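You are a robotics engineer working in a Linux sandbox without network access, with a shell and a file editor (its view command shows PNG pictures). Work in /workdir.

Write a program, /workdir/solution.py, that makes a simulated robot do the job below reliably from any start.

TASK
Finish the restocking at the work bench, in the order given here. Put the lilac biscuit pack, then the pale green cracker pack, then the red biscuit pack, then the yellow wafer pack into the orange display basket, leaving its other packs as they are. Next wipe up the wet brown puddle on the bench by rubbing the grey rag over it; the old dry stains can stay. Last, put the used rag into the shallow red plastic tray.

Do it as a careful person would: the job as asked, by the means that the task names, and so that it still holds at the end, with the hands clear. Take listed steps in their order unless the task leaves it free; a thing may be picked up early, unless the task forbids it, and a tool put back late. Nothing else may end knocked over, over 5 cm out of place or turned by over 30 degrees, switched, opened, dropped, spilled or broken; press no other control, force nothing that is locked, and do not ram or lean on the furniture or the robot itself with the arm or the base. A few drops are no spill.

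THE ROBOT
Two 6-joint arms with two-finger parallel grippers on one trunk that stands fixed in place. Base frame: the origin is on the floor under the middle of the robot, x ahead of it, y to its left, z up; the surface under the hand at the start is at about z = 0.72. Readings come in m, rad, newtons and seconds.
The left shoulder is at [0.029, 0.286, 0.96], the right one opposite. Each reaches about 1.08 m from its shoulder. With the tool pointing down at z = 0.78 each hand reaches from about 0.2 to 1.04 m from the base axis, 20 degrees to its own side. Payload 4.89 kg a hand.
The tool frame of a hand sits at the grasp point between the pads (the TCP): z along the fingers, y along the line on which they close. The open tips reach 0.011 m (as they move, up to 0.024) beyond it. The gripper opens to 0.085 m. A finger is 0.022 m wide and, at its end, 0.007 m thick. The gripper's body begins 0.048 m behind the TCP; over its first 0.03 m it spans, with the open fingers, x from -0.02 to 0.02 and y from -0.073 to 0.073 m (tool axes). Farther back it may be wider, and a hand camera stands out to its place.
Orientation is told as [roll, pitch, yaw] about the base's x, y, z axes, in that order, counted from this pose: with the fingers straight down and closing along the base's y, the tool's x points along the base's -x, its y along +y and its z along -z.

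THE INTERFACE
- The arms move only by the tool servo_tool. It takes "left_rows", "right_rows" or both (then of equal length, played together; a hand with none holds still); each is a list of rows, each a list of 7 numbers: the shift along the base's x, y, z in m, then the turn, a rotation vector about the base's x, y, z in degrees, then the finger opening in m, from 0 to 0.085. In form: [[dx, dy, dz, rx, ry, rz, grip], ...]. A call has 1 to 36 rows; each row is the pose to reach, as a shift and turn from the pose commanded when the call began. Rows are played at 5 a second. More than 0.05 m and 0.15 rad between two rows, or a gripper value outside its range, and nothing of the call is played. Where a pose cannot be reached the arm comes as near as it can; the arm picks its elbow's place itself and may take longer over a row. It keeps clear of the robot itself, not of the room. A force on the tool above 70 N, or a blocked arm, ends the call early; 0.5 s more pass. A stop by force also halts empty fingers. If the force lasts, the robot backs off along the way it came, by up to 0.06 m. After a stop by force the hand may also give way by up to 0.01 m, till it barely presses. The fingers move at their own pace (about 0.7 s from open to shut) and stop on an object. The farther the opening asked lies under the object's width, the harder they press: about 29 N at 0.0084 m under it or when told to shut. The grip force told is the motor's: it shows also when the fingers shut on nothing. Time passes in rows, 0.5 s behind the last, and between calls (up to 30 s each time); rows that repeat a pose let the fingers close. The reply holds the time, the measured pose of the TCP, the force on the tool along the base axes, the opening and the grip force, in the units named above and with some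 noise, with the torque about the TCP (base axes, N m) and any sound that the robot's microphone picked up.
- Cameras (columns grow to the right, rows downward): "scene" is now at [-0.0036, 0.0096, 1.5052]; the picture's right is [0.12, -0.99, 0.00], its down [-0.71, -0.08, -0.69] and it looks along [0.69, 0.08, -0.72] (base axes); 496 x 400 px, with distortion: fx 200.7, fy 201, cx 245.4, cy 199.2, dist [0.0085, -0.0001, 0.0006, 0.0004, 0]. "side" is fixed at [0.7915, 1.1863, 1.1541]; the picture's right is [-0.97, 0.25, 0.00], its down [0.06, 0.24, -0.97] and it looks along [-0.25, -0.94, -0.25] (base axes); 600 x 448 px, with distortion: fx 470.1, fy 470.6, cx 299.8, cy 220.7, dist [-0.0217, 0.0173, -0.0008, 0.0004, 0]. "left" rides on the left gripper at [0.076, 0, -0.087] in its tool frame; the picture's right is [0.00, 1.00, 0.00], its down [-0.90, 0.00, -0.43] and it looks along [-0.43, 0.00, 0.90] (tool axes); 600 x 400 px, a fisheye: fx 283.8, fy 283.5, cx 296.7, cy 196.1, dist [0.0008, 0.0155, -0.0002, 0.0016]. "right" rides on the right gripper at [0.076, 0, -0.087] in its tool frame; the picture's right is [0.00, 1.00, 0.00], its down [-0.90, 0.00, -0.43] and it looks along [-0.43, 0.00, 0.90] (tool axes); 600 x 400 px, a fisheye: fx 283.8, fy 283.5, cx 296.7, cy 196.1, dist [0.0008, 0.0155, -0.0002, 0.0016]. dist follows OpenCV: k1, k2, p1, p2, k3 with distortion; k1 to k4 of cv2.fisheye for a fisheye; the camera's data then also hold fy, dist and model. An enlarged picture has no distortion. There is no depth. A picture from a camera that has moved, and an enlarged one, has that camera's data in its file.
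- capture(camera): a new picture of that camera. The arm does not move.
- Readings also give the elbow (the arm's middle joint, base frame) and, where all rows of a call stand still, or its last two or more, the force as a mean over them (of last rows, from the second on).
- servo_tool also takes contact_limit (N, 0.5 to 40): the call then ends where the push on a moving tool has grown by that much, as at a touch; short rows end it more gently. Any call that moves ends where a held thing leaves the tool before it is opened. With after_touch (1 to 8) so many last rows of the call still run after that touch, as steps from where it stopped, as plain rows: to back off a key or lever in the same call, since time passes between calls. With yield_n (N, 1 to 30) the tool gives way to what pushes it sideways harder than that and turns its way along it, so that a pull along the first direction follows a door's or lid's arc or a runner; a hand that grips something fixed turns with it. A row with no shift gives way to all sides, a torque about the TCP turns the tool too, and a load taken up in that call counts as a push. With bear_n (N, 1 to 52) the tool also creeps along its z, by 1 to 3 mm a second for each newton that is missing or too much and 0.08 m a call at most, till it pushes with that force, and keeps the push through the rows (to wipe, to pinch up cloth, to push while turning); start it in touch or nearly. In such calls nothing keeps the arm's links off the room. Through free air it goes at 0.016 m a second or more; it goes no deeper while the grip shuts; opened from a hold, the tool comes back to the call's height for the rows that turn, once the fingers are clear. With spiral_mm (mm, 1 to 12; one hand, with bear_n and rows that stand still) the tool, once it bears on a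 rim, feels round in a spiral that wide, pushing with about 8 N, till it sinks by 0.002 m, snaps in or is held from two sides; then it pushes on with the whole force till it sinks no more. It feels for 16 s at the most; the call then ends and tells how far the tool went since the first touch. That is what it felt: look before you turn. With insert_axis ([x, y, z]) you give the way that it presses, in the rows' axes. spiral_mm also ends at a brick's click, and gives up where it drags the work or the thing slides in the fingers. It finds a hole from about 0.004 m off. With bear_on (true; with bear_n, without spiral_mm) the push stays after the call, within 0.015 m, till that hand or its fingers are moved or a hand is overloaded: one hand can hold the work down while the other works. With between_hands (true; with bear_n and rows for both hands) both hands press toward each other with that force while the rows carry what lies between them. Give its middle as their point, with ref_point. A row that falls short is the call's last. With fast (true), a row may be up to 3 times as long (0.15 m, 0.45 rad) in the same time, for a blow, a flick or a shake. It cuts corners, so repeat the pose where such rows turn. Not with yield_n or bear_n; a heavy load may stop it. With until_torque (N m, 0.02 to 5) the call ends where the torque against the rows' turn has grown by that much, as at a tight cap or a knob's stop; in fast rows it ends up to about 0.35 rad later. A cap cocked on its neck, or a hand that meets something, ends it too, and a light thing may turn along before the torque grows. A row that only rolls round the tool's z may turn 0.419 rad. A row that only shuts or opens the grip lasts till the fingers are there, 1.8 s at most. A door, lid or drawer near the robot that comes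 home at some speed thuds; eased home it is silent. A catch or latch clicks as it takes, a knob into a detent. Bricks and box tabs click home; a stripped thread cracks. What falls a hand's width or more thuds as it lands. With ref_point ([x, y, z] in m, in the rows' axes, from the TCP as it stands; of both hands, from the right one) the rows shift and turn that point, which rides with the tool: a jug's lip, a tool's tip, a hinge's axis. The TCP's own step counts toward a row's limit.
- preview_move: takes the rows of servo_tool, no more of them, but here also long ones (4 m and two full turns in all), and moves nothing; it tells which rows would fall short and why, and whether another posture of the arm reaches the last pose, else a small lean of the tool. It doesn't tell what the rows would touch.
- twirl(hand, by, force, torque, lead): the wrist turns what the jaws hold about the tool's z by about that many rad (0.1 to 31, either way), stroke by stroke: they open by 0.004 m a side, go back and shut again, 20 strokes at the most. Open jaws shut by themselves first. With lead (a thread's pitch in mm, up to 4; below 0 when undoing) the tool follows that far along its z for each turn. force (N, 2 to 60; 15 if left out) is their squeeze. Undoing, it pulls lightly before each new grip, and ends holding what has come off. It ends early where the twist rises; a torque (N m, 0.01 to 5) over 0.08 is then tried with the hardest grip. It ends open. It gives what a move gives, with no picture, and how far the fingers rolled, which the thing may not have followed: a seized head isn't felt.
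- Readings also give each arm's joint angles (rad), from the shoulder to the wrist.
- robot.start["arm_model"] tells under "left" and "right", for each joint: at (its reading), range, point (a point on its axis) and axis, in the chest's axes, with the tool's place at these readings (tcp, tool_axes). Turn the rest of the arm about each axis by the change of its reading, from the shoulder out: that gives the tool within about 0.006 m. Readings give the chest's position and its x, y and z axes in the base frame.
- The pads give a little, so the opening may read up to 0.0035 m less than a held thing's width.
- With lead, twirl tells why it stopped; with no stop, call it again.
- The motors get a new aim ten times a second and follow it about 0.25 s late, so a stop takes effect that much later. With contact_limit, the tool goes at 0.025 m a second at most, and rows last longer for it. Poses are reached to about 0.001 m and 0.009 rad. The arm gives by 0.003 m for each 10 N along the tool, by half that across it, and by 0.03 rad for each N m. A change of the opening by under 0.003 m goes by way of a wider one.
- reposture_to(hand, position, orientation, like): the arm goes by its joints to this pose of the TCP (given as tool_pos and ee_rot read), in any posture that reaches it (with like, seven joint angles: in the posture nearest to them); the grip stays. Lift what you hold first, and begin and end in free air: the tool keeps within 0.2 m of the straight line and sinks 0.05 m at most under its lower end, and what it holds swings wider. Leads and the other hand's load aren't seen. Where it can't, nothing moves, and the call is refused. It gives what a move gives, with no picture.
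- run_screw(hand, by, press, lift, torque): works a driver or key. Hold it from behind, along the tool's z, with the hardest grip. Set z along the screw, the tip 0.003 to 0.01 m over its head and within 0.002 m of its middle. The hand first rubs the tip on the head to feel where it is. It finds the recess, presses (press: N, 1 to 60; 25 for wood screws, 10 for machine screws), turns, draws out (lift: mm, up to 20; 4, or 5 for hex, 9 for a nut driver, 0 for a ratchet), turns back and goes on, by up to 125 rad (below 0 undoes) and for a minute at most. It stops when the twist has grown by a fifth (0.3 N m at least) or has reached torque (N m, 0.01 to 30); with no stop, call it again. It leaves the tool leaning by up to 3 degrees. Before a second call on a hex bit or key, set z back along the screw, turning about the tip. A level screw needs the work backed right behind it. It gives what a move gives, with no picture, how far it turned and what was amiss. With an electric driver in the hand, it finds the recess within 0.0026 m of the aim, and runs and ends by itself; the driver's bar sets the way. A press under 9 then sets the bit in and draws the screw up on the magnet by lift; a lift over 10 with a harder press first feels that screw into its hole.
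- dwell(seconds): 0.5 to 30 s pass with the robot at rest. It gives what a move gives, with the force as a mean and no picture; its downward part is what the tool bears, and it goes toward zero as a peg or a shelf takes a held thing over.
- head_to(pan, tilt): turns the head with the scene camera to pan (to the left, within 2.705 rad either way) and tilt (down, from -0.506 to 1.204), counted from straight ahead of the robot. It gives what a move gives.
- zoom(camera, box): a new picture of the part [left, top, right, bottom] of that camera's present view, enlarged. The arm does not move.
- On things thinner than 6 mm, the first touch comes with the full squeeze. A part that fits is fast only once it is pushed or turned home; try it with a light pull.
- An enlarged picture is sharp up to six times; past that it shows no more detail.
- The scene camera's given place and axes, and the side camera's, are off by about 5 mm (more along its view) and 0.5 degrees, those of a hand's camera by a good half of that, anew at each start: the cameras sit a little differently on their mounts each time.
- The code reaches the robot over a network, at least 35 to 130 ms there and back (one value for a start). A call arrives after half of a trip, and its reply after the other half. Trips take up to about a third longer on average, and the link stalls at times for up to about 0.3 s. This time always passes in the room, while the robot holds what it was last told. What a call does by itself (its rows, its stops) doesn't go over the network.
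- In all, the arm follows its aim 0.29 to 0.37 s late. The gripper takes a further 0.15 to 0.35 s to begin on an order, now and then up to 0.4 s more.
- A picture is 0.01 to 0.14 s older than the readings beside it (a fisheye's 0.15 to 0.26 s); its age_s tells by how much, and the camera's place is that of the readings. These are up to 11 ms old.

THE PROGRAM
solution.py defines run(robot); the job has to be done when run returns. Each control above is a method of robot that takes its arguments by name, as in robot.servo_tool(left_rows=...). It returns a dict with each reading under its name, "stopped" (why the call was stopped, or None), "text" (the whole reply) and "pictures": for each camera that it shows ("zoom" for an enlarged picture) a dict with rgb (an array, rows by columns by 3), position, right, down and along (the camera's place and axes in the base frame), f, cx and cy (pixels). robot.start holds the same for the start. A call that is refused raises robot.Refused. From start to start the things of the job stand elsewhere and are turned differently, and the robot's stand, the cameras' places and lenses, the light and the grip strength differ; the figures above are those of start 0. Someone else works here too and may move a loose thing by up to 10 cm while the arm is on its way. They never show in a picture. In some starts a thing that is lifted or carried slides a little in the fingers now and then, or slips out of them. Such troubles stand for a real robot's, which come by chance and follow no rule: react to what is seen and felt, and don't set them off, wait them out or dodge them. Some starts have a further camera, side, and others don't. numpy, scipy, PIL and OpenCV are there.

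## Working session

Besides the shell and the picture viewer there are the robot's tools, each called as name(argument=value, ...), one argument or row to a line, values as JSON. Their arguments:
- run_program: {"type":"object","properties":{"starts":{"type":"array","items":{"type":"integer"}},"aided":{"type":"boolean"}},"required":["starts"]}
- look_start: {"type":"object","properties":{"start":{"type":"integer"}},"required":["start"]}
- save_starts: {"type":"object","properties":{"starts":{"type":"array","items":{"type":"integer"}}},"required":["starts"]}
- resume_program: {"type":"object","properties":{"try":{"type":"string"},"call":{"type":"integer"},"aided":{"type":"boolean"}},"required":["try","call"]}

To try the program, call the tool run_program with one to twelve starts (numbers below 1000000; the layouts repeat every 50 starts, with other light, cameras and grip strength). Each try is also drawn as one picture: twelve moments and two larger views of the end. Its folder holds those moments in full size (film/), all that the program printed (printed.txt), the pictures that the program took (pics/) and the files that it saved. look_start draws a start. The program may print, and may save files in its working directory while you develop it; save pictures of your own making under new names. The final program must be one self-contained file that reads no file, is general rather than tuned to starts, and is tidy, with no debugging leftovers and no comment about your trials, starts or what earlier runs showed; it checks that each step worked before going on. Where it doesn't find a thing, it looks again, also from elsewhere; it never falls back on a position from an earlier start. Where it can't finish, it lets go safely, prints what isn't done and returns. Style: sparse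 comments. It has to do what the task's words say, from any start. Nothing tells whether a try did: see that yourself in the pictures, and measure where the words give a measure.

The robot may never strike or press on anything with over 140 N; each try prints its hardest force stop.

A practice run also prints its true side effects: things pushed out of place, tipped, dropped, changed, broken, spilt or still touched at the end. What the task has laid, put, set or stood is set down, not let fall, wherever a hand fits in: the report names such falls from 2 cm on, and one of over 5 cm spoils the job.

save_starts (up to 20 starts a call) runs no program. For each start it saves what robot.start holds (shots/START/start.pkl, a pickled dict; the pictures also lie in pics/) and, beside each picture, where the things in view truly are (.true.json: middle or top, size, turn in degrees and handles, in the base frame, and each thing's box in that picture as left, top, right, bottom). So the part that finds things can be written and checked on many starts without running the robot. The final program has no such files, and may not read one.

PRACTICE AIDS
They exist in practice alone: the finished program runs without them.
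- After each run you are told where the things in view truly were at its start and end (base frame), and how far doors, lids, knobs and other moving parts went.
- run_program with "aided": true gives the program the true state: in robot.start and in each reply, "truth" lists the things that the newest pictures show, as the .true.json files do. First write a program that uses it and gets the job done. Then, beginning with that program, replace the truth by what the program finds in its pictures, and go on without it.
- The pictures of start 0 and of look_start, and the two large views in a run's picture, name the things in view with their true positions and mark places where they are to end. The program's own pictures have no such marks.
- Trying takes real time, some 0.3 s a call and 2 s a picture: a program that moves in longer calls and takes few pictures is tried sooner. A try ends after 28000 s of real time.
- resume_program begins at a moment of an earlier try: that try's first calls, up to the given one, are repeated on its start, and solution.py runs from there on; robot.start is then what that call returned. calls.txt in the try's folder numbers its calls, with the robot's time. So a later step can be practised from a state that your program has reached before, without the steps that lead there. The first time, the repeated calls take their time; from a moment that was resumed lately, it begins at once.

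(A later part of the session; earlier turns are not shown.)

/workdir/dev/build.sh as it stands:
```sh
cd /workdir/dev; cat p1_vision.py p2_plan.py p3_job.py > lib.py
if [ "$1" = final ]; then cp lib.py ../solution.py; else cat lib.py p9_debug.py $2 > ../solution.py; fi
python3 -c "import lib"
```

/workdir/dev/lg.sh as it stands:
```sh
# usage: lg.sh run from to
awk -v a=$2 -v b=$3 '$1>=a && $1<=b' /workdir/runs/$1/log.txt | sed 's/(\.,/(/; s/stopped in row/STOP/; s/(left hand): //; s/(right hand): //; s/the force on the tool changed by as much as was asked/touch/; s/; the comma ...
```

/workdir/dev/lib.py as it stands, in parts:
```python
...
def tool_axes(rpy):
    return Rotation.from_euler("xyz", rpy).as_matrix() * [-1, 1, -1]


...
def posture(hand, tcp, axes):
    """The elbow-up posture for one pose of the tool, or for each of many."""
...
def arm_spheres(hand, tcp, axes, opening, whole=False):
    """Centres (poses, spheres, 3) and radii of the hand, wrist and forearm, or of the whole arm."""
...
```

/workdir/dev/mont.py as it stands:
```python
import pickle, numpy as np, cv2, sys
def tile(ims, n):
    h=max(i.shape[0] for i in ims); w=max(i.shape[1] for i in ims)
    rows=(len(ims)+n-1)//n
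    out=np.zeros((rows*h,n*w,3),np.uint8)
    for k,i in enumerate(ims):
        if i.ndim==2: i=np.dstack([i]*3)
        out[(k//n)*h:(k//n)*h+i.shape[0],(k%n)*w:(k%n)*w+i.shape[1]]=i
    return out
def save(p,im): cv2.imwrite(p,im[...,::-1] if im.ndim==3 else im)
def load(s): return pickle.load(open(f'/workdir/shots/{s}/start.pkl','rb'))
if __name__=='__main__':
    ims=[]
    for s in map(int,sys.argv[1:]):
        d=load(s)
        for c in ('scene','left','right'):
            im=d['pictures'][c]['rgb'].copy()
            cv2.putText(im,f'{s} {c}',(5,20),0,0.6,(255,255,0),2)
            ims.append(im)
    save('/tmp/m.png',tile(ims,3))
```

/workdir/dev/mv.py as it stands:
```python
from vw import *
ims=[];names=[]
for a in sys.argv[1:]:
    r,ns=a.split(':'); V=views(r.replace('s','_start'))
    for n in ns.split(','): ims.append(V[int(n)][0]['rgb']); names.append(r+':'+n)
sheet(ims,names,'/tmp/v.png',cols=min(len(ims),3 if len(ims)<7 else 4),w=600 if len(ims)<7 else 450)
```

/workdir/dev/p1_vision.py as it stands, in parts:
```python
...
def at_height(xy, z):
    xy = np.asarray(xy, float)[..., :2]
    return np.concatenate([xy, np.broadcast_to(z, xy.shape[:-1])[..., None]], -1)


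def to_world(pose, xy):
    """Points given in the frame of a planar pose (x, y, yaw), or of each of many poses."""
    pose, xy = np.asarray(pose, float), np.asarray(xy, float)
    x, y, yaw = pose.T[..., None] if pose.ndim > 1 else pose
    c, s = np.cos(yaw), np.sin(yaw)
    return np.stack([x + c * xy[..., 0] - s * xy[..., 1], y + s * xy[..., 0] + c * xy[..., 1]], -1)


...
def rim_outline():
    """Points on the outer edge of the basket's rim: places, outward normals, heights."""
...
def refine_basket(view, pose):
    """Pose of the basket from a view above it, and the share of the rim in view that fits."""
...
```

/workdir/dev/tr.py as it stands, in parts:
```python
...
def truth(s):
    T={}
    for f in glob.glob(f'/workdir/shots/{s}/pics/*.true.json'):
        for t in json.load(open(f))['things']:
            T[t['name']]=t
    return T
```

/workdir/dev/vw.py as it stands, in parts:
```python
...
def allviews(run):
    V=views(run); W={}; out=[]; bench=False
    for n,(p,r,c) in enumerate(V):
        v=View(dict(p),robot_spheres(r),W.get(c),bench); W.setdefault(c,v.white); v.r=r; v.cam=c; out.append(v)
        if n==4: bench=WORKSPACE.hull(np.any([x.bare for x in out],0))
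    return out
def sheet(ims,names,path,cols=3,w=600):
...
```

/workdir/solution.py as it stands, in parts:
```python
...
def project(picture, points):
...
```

View /tmp/v.png

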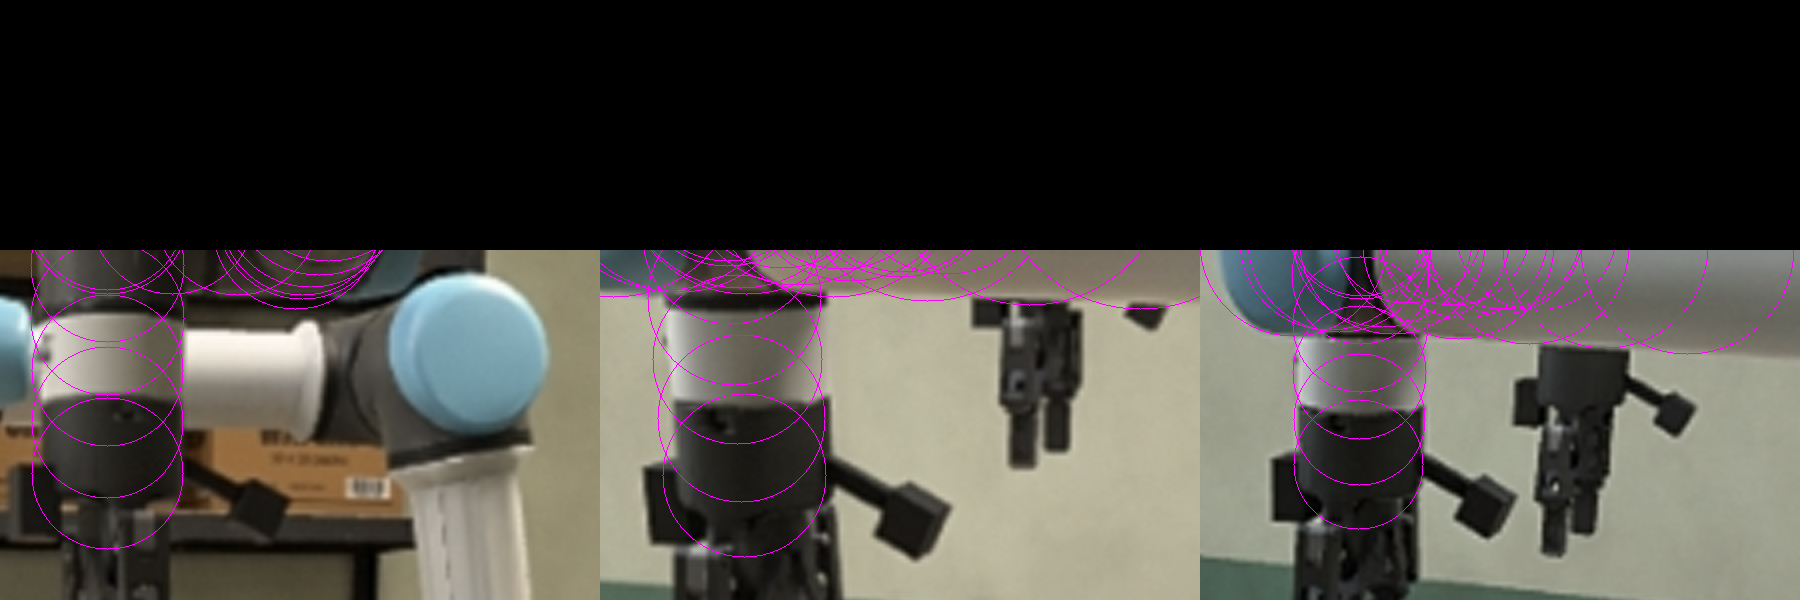

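```bash
cd /workdir && sed -n 58,66p runs/010_start3/calls.txt | cut -c1-200; cp solution.py /tmp/sol_keep.py; cat > dev/x_side.py <<'E'

def run(robot):
    import pickle
    r=robot.capture(camera='side'); p=r['pictures']['side']
    uv=project(p,np.array([0.82,0.08,0.92]))
    z=robot.zoom(camera='side',box=[int(uv[0]-90),int(uv[1]-67),int(uv[0]+90),int(uv[1]+67)])
    pickle.dump((dict(robot.start),z['pictures']['zoom']),open('z.pkl','wb'))
E
sh dev/build.sh x x_side.py
```

```text
58 126.8 s capture
59 129.2 s servo_tool
60 133.8 s servo_tool
61 133.9 s capture
62 136.6 s servo_tool
63 139.2 s servo_tool
64 140.7 s servo_tool
65 143.7 s servo_tool
66 145.0 s servo_tool
```

resume_program(
  try="010_start3",
  call=62,
)

```text
start 3: the program ran to its end; ended at 137 s after 2 calls; force stops 0; side effects: wafer is still touched; picture: runs/011_start3/film.png
truly, at the start (base frame, m): tea biscuit pack middle [0.654, -0.05, 0.725], turned 177.0 degrees; orange display basket top [0.96, -0.082, 0.726], turned 90.0 degrees; cracker pack middle [0.49, -0.339, 0.725], turned 61.0 degrees; cream biscuit pack middle [0.429, -0.533, 0.727], turned 44.0 degrees; wafer pack middle [0.693, -0.171, 0.725], turned 131.0 degrees; dust rag middle [0.676, 0.287, 0.733], its own corners [[0.678, 0.264, 0.723], [0.546, 0.292, 0.723], [0.74, 0.419, 0.724], [0.765, 0.186, 0.725]], 62% lying open; red tray top [0.387, 0.376, 0.724], turned 7.0 degrees
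truly, at the end (base frame, m): tea biscuit pack middle [0.963, -0.046, 0.731], turned 156.0 degrees; cracker pack middle [0.937, -0.048, 0.742], turned 130.0 degrees; cream biscuit pack middle [0.946, -0.049, 0.754], turned 33.0 degrees; wafer pack middle [0.985, 0.047, 0.762], turned -179.0 degrees; dust rag middle [0.676, 0.287, 0.733], its own corners [[0.678, 0.264, 0.723], [0.546, 0.292, 0.723], [0.74, 0.419, 0.724], [0.765, 0.186, 0.725]], 62% lying open; red tray top [0.387, 0.376, 0.724], turned 7.0 degrees; cake bar middle [0.898, 0.054, 0.752], turned 90.0 degrees; cake bar middle [0.878, 0.051, 0.752], turned 90.0 degrees; cake bar middle [0.859, 0.052, 0.752], turned 90.0 degrees; display basket middle [0.954, -0.082, 0.802], turned 90.0 degrees; cake bar middle [0.839, 0.051, 0.752], turned 90.0 degrees; sandwich biscuit pack middle [0.963, -0.19, 0.753], turned 89.0 degrees; sandwich biscuit pack middle [0.978, -0.19, 0.753], turned 89.0 degrees; sandwich biscuit pack middle [1.041, -0.18, 0.753], turned 89.0 degrees; sandwich biscuit pack middle [0.947, -0.194, 0.753], turned 89.0 degrees; sandwich biscuit pack middle [0.994, -0.194, 0.753], turned 89.0 degrees
```

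```bash
cd /workdir/dev && cat > t9.py <<'E'
from lib import *
import pickle
from PIL import Image
s,p=pickle.load(open('/workdir/runs/011_start3/z.pkl','rb')); K=2
im=cv2.resize(p['rgb'],None,fx=K,fy=K,interpolation=cv2.INTER_CUBIC)
hand='left'
tcp=np.array([s[hand+'_tool_pos']]);ax=tool_axes([s[hand+'_ee_rot']])
c,r=arm_spheres(hand,tcp,ax,0.055); c=c[0]
for q,rr in zip(c,r):
    if rr<0.03: continue
    uv=project(p,q); d=(q-p['position'])@p['along']
    cv2.circle(im,tuple(int(x) for x in (uv+0.5)*K),int(rr/d*p['f']*K),(255,0,255),1)
Image.fromarray(im).save('/tmp/v.png')
E
python3 t9.py
```

```text
(no output)
```

View /tmp/v.png

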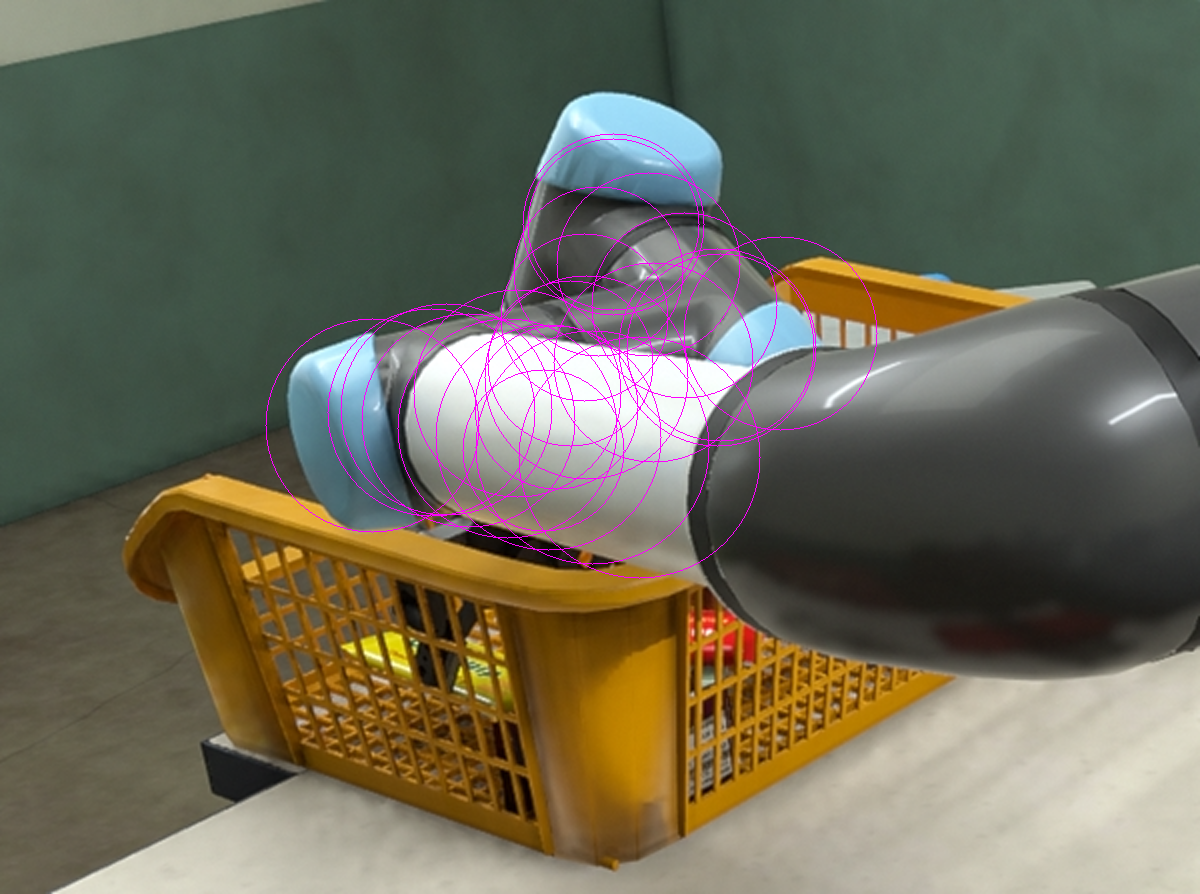

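```bash
cd /workdir/dev && cat t4.py; echo -----; cat t1.py; echo ----; cat tr.py; sh lg.sh 010_start34 0 30 200
```

```text
from lib import *
from tr import truth
import time,sys
np.set_printoptions(precision=0,suppress=True,linewidth=200)
N=['tea biscuit pack','cracker pack','cream biscuit pack','wafer pack']
for s in map(int,sys.argv[1:]):
    T=truth(s); rag=np.array(T['dust rag']['centre'][:2]); t=T.get('orange display basket',{'top':rag+[0.284,-0.369],'yaw':90})
    S=Scene(); S.basket=np.array([*t['top'][:2],np.radians(t['yaw'])]); x,y=np.moveaxis(BASKET_FLOOR.xy,-1,0)
    S.stock=BASKET_FLOOR.distance((x<-0.049)&(y>-0.105)|(x>0.086)&(y>0.052))
    S.packs={k:np.array([*T[n]['centre'][:2],np.radians(T[n]['yaw'])]) for k,n in zip(PACKS,N)}
    print('start',s,S.basket*100)
    for k in PACKS:
        t0=time.time(); P=[S.plan(h,k) for h in SIDE]; p=max(P,key=lambda p:p.score)
        print('  ',k.colour,[round(q.score*1000) for q in P],p.hand,'clr %.0f lean %.0f shift %.0f'%(p.clearance*1000,np.degrees(p.grip.lean),p.grip.shift*1000),'spot',p.spot*[1000,1000,57.3],'rpy',np.degrees(p.rpy),'top %.3f z %.3f'%(p.top,p.place[2]),'%.1fs'%(time.time()-t0))
        S.laid[k]=(p.spot,p.top); del S.packs[k]
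-----
from p1_vision import *
from mont import load,save,tile
from tr import truth
import time,sys
np.set_printoptions(precision=1,suppress=True,linewidth=200)
N=['tea biscuit pack','cracker pack','cream biscuit pack','wafer pack','red tray']
E={0:[],1:[],'scene':[]};offs=[];ims=[];miss={}
for s in range(40):
    d=load(s);T=truth(s);views=[];found=set(); rag=np.array(T['dust rag']['centre'][:2]); out=[]
    for c in ('scene','left','right'):
        v=View(dict(d['pictures'][c]),robot_spheres(d)); views.append(v)
        for cal in ([0,1] if c!='scene' else ['scene']):
            if cal==1:
                ax=tool_axes(d[c+'_ee_rot']); o,q=mount_error(v,np.array(d[c+'_tool_pos']),ax,d[c+'_gripper_width']); offs.append([*o*1000,q*100]); v.picture['position']=v.picture['position']+ax@o
            for k,n in zip(PACKS+(TRAY,),N):
                p=find_rectangle(v,k)
                if p is None: continue
                t=T[n]; e=np.array([*(p[:2]-(t.get('centre') or t['top'])[:2])*1000,np.degrees(wrap(p[2]-np.radians(t['yaw']),np.pi))])
                if np.abs(e).max()>30: print('BAD',s,c,n,p*100,e)
                else: E[cal].append(e); found.add(n)
        pu=find_puddle(v); r=find_rag(v)
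        out.append(('-' if pu is None else '%d'%(1000*np.linalg.norm(pu.mean(0)-rag-[-0.2345,-0.248])))+'/'+('-' if r is None else '%d,%d'%tuple(1000*(r[1][:2]-rag))))
        if s<2: ims.append((d['pictures'][c]['rgb']*np.where(v.clear[...,None],1,[1,0.3,1])+np.where(v.clear[...,None],0,[0,60,0])).astype(np.uint8))
    t0=time.time(); b=find_basket(views); t=T.get('orange display basket',{'top':rag+[0.284,-0.369],'yaw':90})
    print(s,set(N)-found or '',*out,None if b is None else np.array([*(b[:2]-t['top'][:2])*1000,np.degrees(wrap(b[2]-np.radians(t['yaw'])))]).round())
for k,e in E.items(): print(k,len(e),np.mean(e,0),np.std(e,0),np.abs(e).max(0))
print(np.mean(offs,0),np.std(offs,0),np.min(offs,0),np.max(offs,0),time.time()-t0)
save('/tmp/m.png',tile(ims[:3],3))
----
import json,glob
def truth(s):
    T={}
    for f in glob.glob(f'/workdir/shots/{s}/pics/*.true.json'):
        for t in json.load(open(f))['things']:
            T[t['name']]=t
    return T
   4.2   play left 16  [0.469 0.559 1.070] [0.000 0.000 0.000] err1 F [0.1, 0.3, -0.1] w 0.0853 0.0
   6.8   play right 9  [0.469 -0.560 1.069] [0.000 -0.002 0.000] err1 F [0.5, 0.2, -0.1] w 0.0852 0.1
   8.2 find_basket ((V0,V1,V3,V4)) -> [0.897 -0.045 3.037]
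  16.7   play right 22  [0.808 -0.152 1.048] [0.005 0.168 2.582] err1 F [-0.6, 0.8, -0.8] w 0.0852 0.1
  18.9   play right 7  [0.878 -0.053 1.044] [0.000 0.197 3.075] err1 F [0.8, 0.3, 1.3] w 0.0852 0.0
  18.9 refine_basket (V5,[0.897 -0.045 3.037]) -> ([0.926 -0.049 3.060],0.8452)
  18.9 find_on_bench (V0,dark red,0.6000) -> ([0.387 0.375 0.309],0.7200,0.9976,2.0570)
  18.9 find_on_bench (V0,lilac,0.7500,.) -> ([0.534 -0.097 2.515],0.7200,1.0000,2.5745)
  18.9 find_on_bench (V0,green,0.7500,.) -> ([0.454 -0.260 0.057],0.7200,1.0000,2.4644)
  18.9 find_on_bench (V0,red,0.7500,.) -> ([0.315 -0.204 1.266],0.7200,1.0000,2.4418)
  18.9 find_on_bench (V0,yellow,0.7500,.) -> ([0.600 -0.438 2.630],0.7200,0.9830,1.8372)
  18.9 find_puddle (V0) -> arr(686, 2)
  18.9 find_rag (V0) -> (arr(3183, 2),[0.646 0.291 2.362])
  18.9 survey (.) -> None
  18.9 plan (left,lilac) -> Plan(left lean-6 sh0 spot[0.048 -0.053 -3.126] rpy[-0.000 -0.099 -0.066] place[0.881 0.008 0.746] clr22 sc15)
  18.9 plan (right,lilac) -> Plan(right lean1 sh0 spot[0.047 -0.022 0.021] rpy[-0.000 0.015 3.081] place[0.881 -0.024 0.745] clr22 sc14)
  27.0   play right 22  [0.521 -0.482 1.065] [-0.003 0.031 0.492] err0 F [-0.3, 0.6, -0.7] w 0.0852 0.2
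  29.1   play right 7  [0.470 -0.560 1.070] [-0.002 0.002 0.000] err0 F [0.7, 0.1, 0.6] w 0.0852 0.0
```

```bash
cd /workdir/dev && cat > t9.py <<'E'
from vw import *
from tr import truth
ims=[];names=[]
for run,s,ns in (('010_start34',34,(4,5)),('010_start29',29,(4,5)),('010_start2',2,(4,5))):
    V=allviews(run); t=truth(s)['orange display basket']; b=np.array([*t['top'][:2],np.radians(t['yaw'])])
    for n in ns:
        v=V[n]; im=v.picture['rgb'].copy(); e,nn,z=rim_outline()
        for u in project(v.picture,at_height(to_world(b,e),z)): cv2.circle(im,tuple(int(round(x)) for x in u),2,(0,0,255),-1)
        p,f=refine_basket(v,b); print(run,n,b.round(3),(p-b).round(3),f)
        ims.append(im); names.append(f'{s}:{n}')
sheet(ims,names,'/tmp/v.png',cols=2,w=750)
E
python3 t9.py
```

```text
010_start34 4 [ 0.906 -0.047  3.054] [-0.015  0.002 -0.027] 0.7268105149269104
010_start34 5 [ 0.906 -0.047  3.054] [ 0.021 -0.002  0.003] 0.6416311264038086
010_start29 4 [ 0.931  0.011 -3.124] [ 0.002 -0.017 -0.019] 0.7319121360778809
010_start29 5 [ 0.931  0.011 -3.124] [ 0.001 -0.    -0.01 ] 0.8808438181877136
010_start2 4 [ 0.96  -0.082  1.571] [0.01  0.01  0.004] 0.8701738119125366
010_start2 5 [ 0.96  -0.082  1.571] [-0.001 -0.002 -0.002] 0.987124502658844
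```

View /tmp/v.png

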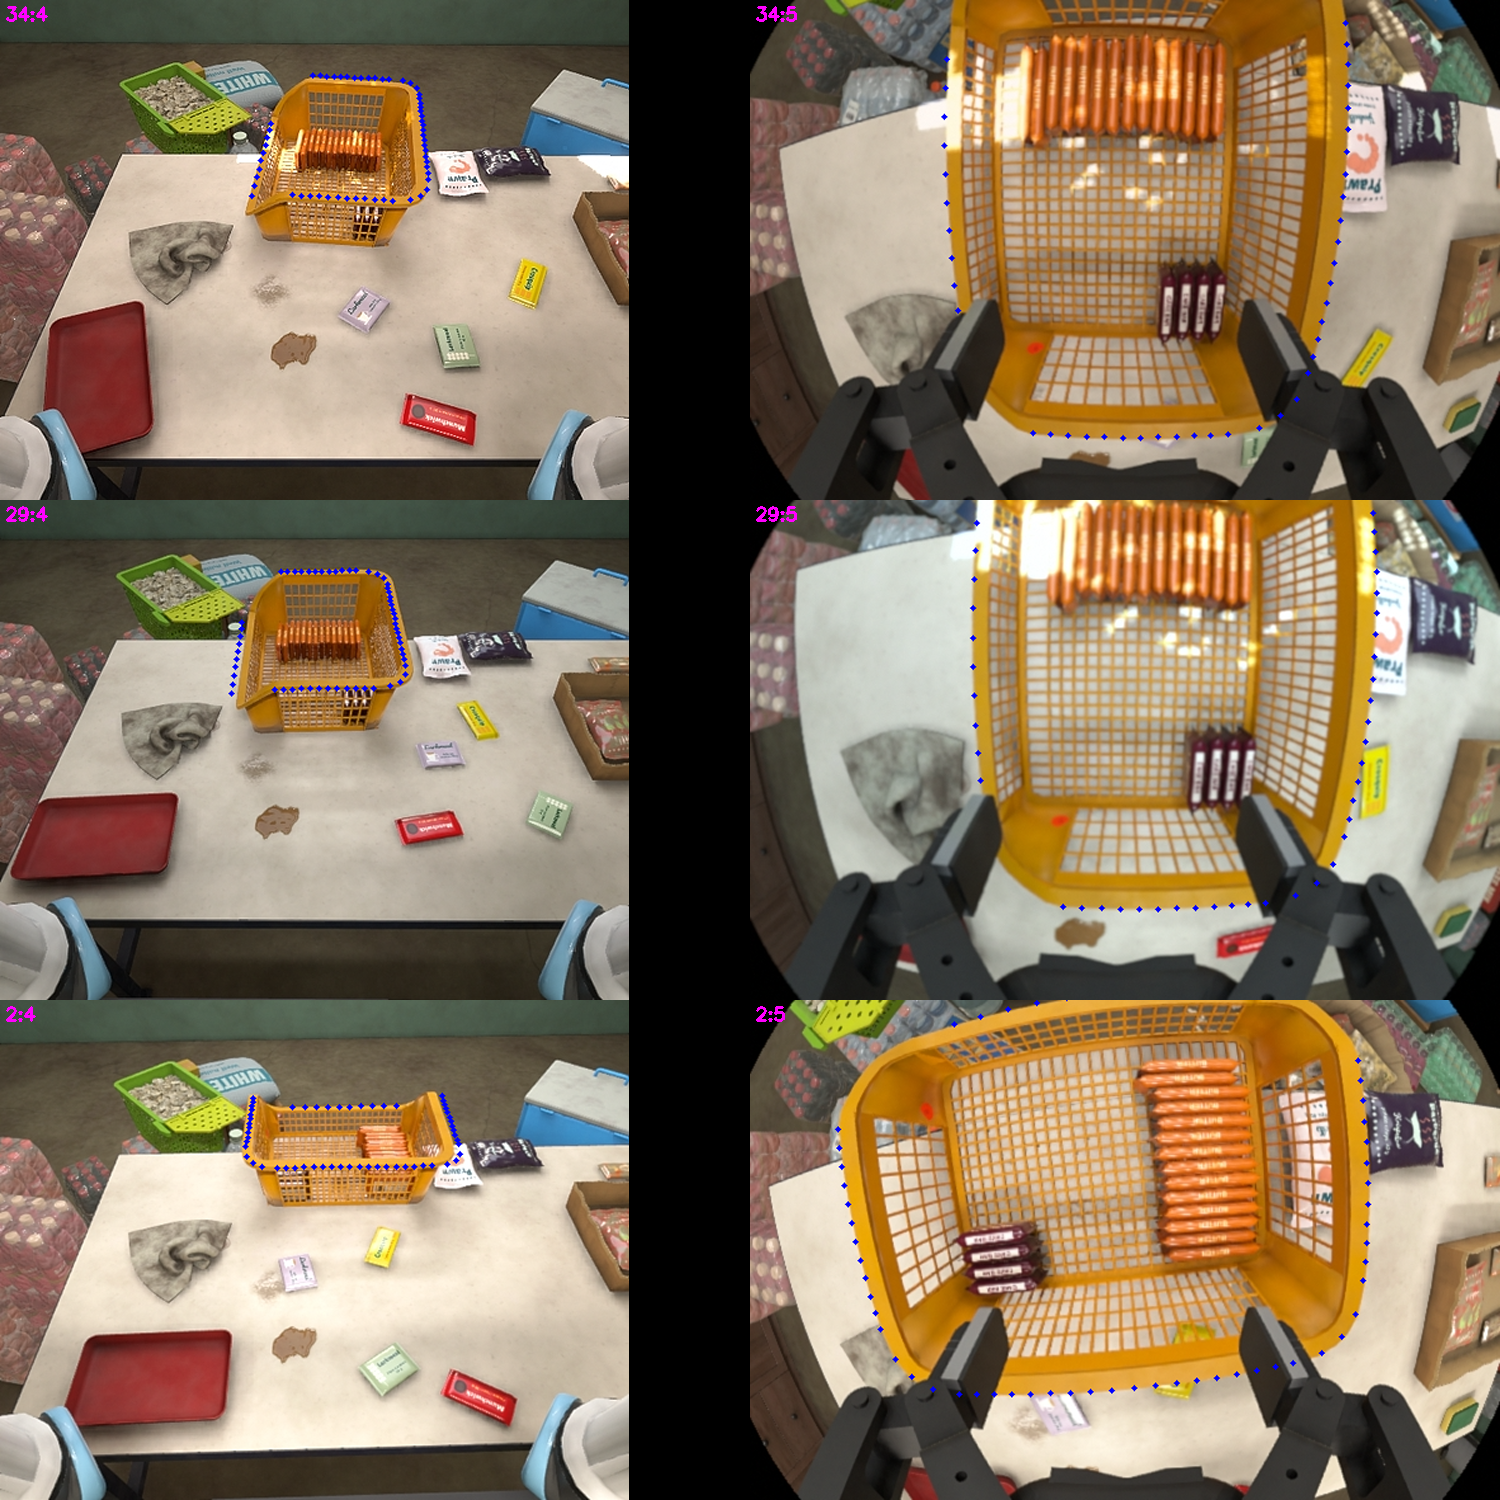

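```bash
cd /workdir && grep -h -B2 "other arm" runs/010_*/log.txt | sed 's/left_ft_force.*head pan/ /' | cut -c1-520 | head -24; cd dev; python3 mv.py 010s34:36,37 010s7:28,29 010s6:29,30
```

```text
  80.7 plan (.,right,red) -> Plan(right lean11 sh-0 spot[0.040 0.007 2.158] rpy[-0.001 0.205 -2.552] place[0.949 -0.047 0.775] clr22 sc0)
  88.5   play right 22  [0.470 -0.560 1.070] [-0.004 -0.002 -0.002] err0 F [0.9, 0.4, -0.7] w 0.0756 0.0
  95.4   play left 33  [0.325 -0.293 0.828] [0.000 0.409 -2.077] err28 F [0.8, -0.6, 0.3] w 0.0769 0.0 clock: 95.4 | left_tool_pos: [0.3247, -0.2935, 0.8277] | left_ee_rot: [0.0, 0.409, -2.077] |  , tilt: [-0.017, 0.846]
  96.7   play left 3  [0.325 -0.293 0.828] [0.000 0.407 -2.077] err0 F [0.2, 0.2, 0.1] w 0.0769 0.0
  97.7   play left 5  [0.325 -0.293 0.827] [0.000 0.407 -2.077] err27 F [-0.2, 0.9, 0.6] w 0.0769 0.2 clock: 97.7 | left_tool_pos: [0.3246, -0.2934, 0.8267] | left_ee_rot: [0.0, 0.407, -2.077] |  , tilt: [-0.017, 0.846]
  99.0   play left 3  [0.325 -0.293 0.827] [0.000 0.407 -2.077] err0 F [1.5, 0.3, 0.1] w 0.0769 0.1
  99.9   play left 5  [0.325 -0.293 0.827] [0.000 0.407 -2.077] err27 F [-0.1, 0.9, 0.4] w 0.0769 0.1 clock: 99.9 | left_tool_pos: [0.3246, -0.2934, 0.8268] | left_ee_rot: [0.0, 0.407, -2.077] |  , tilt: [-0.017, 0.846]
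--
  92.5 plan (.,left,red) -> Plan(left lean-22 sh-11 spot[0.120 -0.066 -1.494] rpy[-0.077 -0.391 0.111] place[1.006 0.090 0.752] clr6 sc2)
  92.5 plan (.,right,red) -> Plan(right lean19 sh0 spot[0.041 -0.002 2.180] rpy[0.010 0.335 -2.524] place[0.956 0.007 0.772] clr22 sc2)
 101.4   play left 28  [0.329 -0.455 0.910] [-0.003 -0.389 -0.944] err110 F [0.1, -0.4, 0.5] w 0.0777 0.1 clock: 101.4 | left_tool_pos: [0.3292, -0.4546, 0.9096] | left_ee_rot: [-0.003, -0.389, -0.944] |  , tilt: [-0.003, 0.841]
 102.7   play left 3  [0.329 -0.455 0.910] [-0.003 -0.389 -0.944] err0 F [0.7, 0.3, 0.1] w 0.0777 0.0
 103.7   play left 9  [0.329 -0.455 0.909] [-0.003 -0.389 -0.944] err110 F [0.3, 0.3, 0.5] w 0.0777 0.1 clock: 103.7 | left_tool_pos: [0.3293, -0.4545, 0.9089] | left_ee_rot: [-0.003, -0.389, -0.944] |  , tilt: [-0.003, 0.841]
 105.0   play left 3  [0.329 -0.455 0.909] [-0.003 -0.389 -0.944] err0 F [-0.8, -0.2, 0.8] w 0.0777 0.1
 105.9   play left 9  [0.329 -0.455 0.909] [-0.003 -0.389 -0.944] err110 F [-0.2, -0.7, -0.3] w 0.0777 0.1 clock: 105.9 | left_tool_pos: [0.3293, -0.4545, 0.9089] | left_ee_rot: [-0.003, -0.389, -0.944] |  , tilt: [-0.003, 0.841]
--
 109.0 plan (.,left,red) -> Plan(left lean-12 sh-3 spot[0.117 -0.037 -1.694] rpy[0.052 -0.327 -0.129] place[0.987 0.088 0.757] clr14 sc9)
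 109.0 plan (.,right,red) -> Plan(right lean18 sh-0 spot[0.042 -0.003 2.160] rpy[0.006 0.338 -2.546] place[0.957 0.008 0.773] clr22 sc2)
 114.9   play left 11  [0.333 -0.465 0.833] [-0.002 -0.210 -0.953] err35 F [0.1, 0.5, 0.0] w 0.0777 0.1 clock: 114.9 | left_tool_pos: [0.3329, -0.4646, 0.8334] | left_ee_rot: [-0.002, -0.21, -0.953] |  , tilt: [-0.003, 0.841]
 116.3   play left 3  [0.333 -0.465 0.834] [-0.002 -0.210 -0.953] err0 F [-0.1, 0.1, 0.4] w 0.0777 0.1
 117.2   play left 5  [0.333 -0.465 0.834] [-0.002 -0.210 -0.953] err35 F [0.2, 0.2, -0.8] w 0.0777 0.1 clock: 117.2 | left_tool_pos: [0.333, -0.4646, 0.8335] | left_ee_rot: [-0.002, -0.21, -0.953] |  , tilt: [-0.003, 0.841]
 118.5   play left 3  [0.333 -0.465 0.834] [-0.002 -0.210 -0.953] err0 F [-0.1, 0.2, 0.2] w 0.0777 0.1
 119.4   play left 5  [0.333 -0.465 0.834] [-0.002 -0.210 -0.953] err35 F [-0.9, -0.8, -0.5] w 0.0777 0.1 clock: 119.4 | left_tool_pos: [0.333, -0.4646, 0.8335] | left_ee_rot: [-0.002, -0.21, -0.953] |  , tilt: [-0.003, 0.841]
```

View /tmp/v.png

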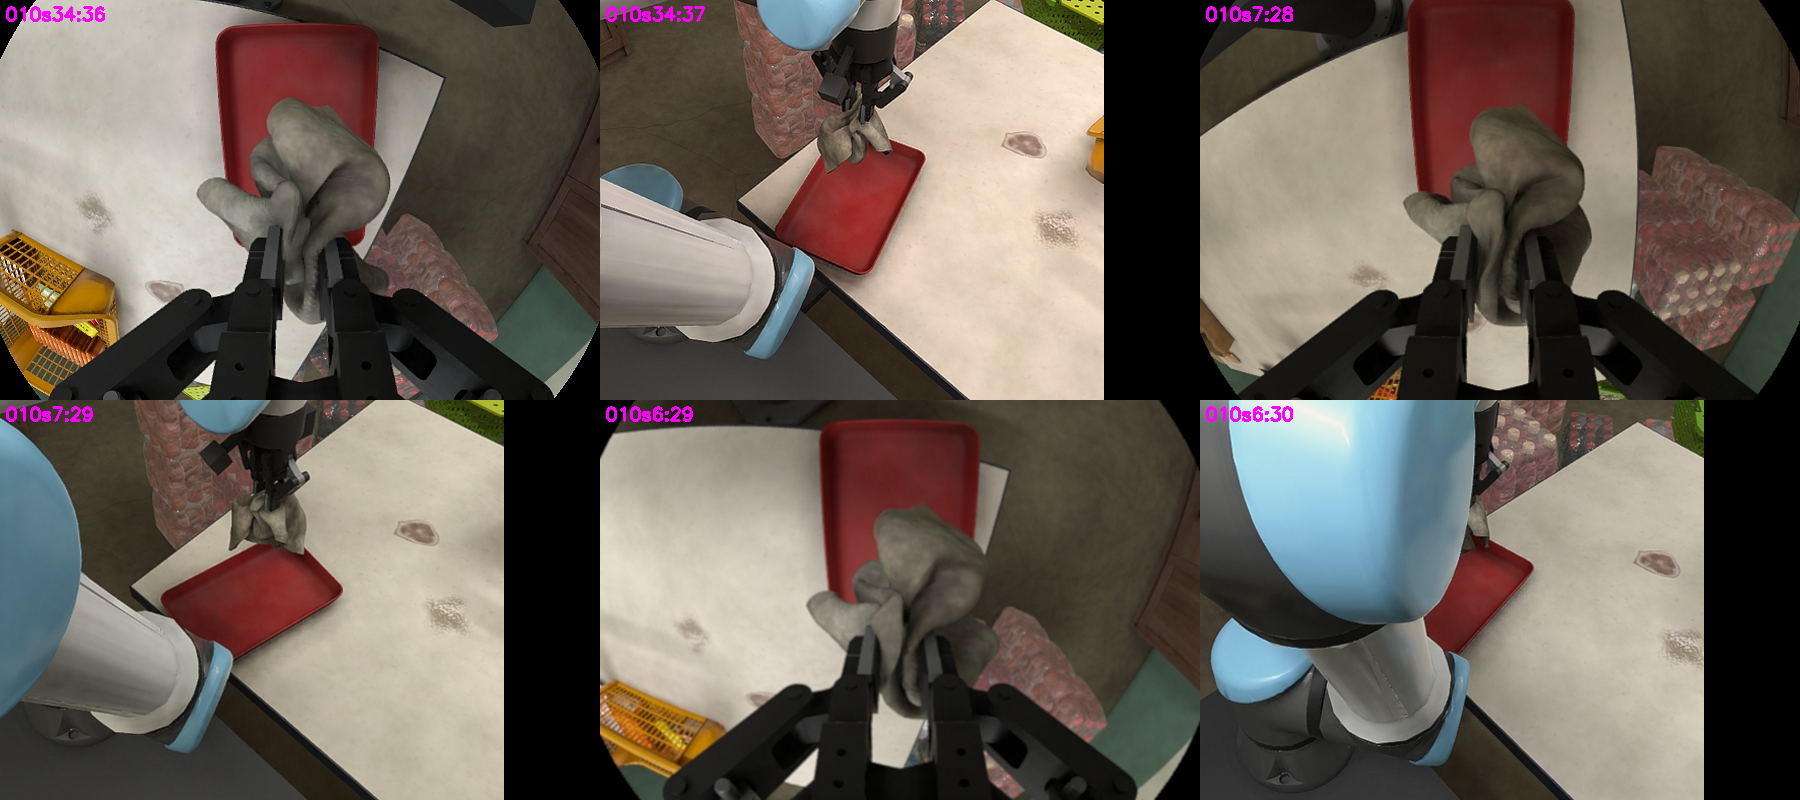

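```bash
cd /workdir/dev && cat > t9.py <<'E'
from lib import *
c2,r2=arm_spheres('right',np.array([[0.47,-0.56,1.07]]),tool_axes([[0,0,0]]),0.085,True)
for tcp,rpy in (([0.3247, -0.2935, 0.8277],[0.0, 0.409, -2.077]),([0.3292, -0.4546, 0.9096],[-0.003, -0.389, -0.944]),([0.333, -0.4646, 0.8335],[-0.002, -0.21, -0.953])):
    c,r=arm_spheres('left',np.array([tcp]),tool_axes([rpy]),0.077)
    d=np.linalg.norm(c[0][:,None]-c2[0][None],axis=2)-r[:,None]-r2[None]
    i,j=np.unravel_index(d.argmin(),d.shape); print(d.min(),i,len(r),c[0][i].round(3),j,len(r2),c2[0][j].round(3))
    print('  ',posture('left',np.array(tcp),tool_axes(rpy)))
print(posture('right',np.array([0.47,-0.56,1.07]),tool_axes([0,0,0])))
E
python3 t9.py; grep -h "other arm" ../runs/010_*/log.txt | head -1 | sed 's/.*head pan//'; grep -h -o "[^|]*other arm[^|]*" ../runs/010_*/log.txt | sort | uniq -c
```

```text
-0.025622093524706194 40 53 [ 0.21  -0.302  1.075] 95 99 [ 0.129 -0.299  1.057]
   Posture(heading=np.float64(-1.1412113041649448), stretch=array(0.72823526), roll=np.float64(-0.8941990447332736), wrist=array([ 0.27803631, -0.37767197,  1.04973959]), knuckle=array([ 0.2376989 , -0.28962186,  1.07464082]), forearm_end=array([ 0.35952348, -0.23381172,  1.07464082]), elbow=array([0.20524662, 0.10294992, 1.20291494]), across=array([ 0.90913866,  0.41649357, -0.        ]))
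-0.022079541282726226 40 53 [ 0.21  -0.308  1.096] 94 99 [ 0.125 -0.296  1.089]
   Posture(heading=np.float64(-1.1446326816187526), stretch=array(0.73748293), roll=np.float64(0.18595859366615838), wrist=array([ 0.27595338, -0.37983949,  1.13351888]), knuckle=array([ 0.23760259, -0.29536375,  1.09619509]), forearm_end=array([ 0.3596174 , -0.23997074,  1.09619509]), elbow=array([0.20382838, 0.10318756, 1.20406613]), across=array([ 0.91055832,  0.41338063, -0.        ]))
0.005116839606143078 40 53 [ 0.236 -0.347  1.05 ] 96 99 [ 0.134 -0.303  1.024]
   Posture(heading=np.float64(-1.1356793038987536), stretch=array(0.77488757), roll=np.float64(0.17873874704413686), wrist=array([ 0.30417349, -0.42319727,  1.07018301]), knuckle=array([ 0.26292136, -0.33445036,  1.04963434]), forearm_end=array([ 0.38443533, -0.27796715,  1.04963434]), elbow=array([0.22319496, 0.06891395, 1.13530257]), across=array([ 0.90682072,  0.42151652, -0.        ]))
Posture(heading=np.float64(-0.6435011087932847), stretch=array(0.47037007), roll=np.float64(0.6435011087932846), wrist=array([ 0.47 , -0.56 ,  1.312]), knuckle=array([ 0.39 , -0.5  ,  1.312]), forearm_end=array([ 0.3096, -0.6072,  1.312 ]), elbow=array([ 5.38579905e-04, -3.75403935e-01,  1.37845015e+00]), across=array([-0.6, -0.8,  0. ]))
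, tilt: [-0.017, 0.846]
      1  left hand out of reach, approached as far as the arm can: row 1 (row 1: the arm would meet the other arm; short by 0.004 m and 0.0 rad) 
      4  left hand out of reach, approached as far as the arm can: row 1 (row 1: the arm would meet the other arm; short by 0.006 m and 0.0 rad) 
      1  left hand out of reach, approached as far as the arm can: row 1 (row 1: the arm would meet the other arm; short by 0.007 m and 0.0 rad) 
      1  left hand out of reach, approached as far as the arm can: row 23 (row 23: the arm would meet the other arm; short by 0.011 m and 0.0 rad) 
      1  left hand out of reach, approached as far as the arm can: row 31 (row 31: the arm would meet the other arm; short by 0.016 m and 0.0 rad) 
      1  left hand out of reach, approached as far as the arm can: row 9 (row 9: the arm would meet the other arm; short by 0.022 m and 0.0 rad) 
```

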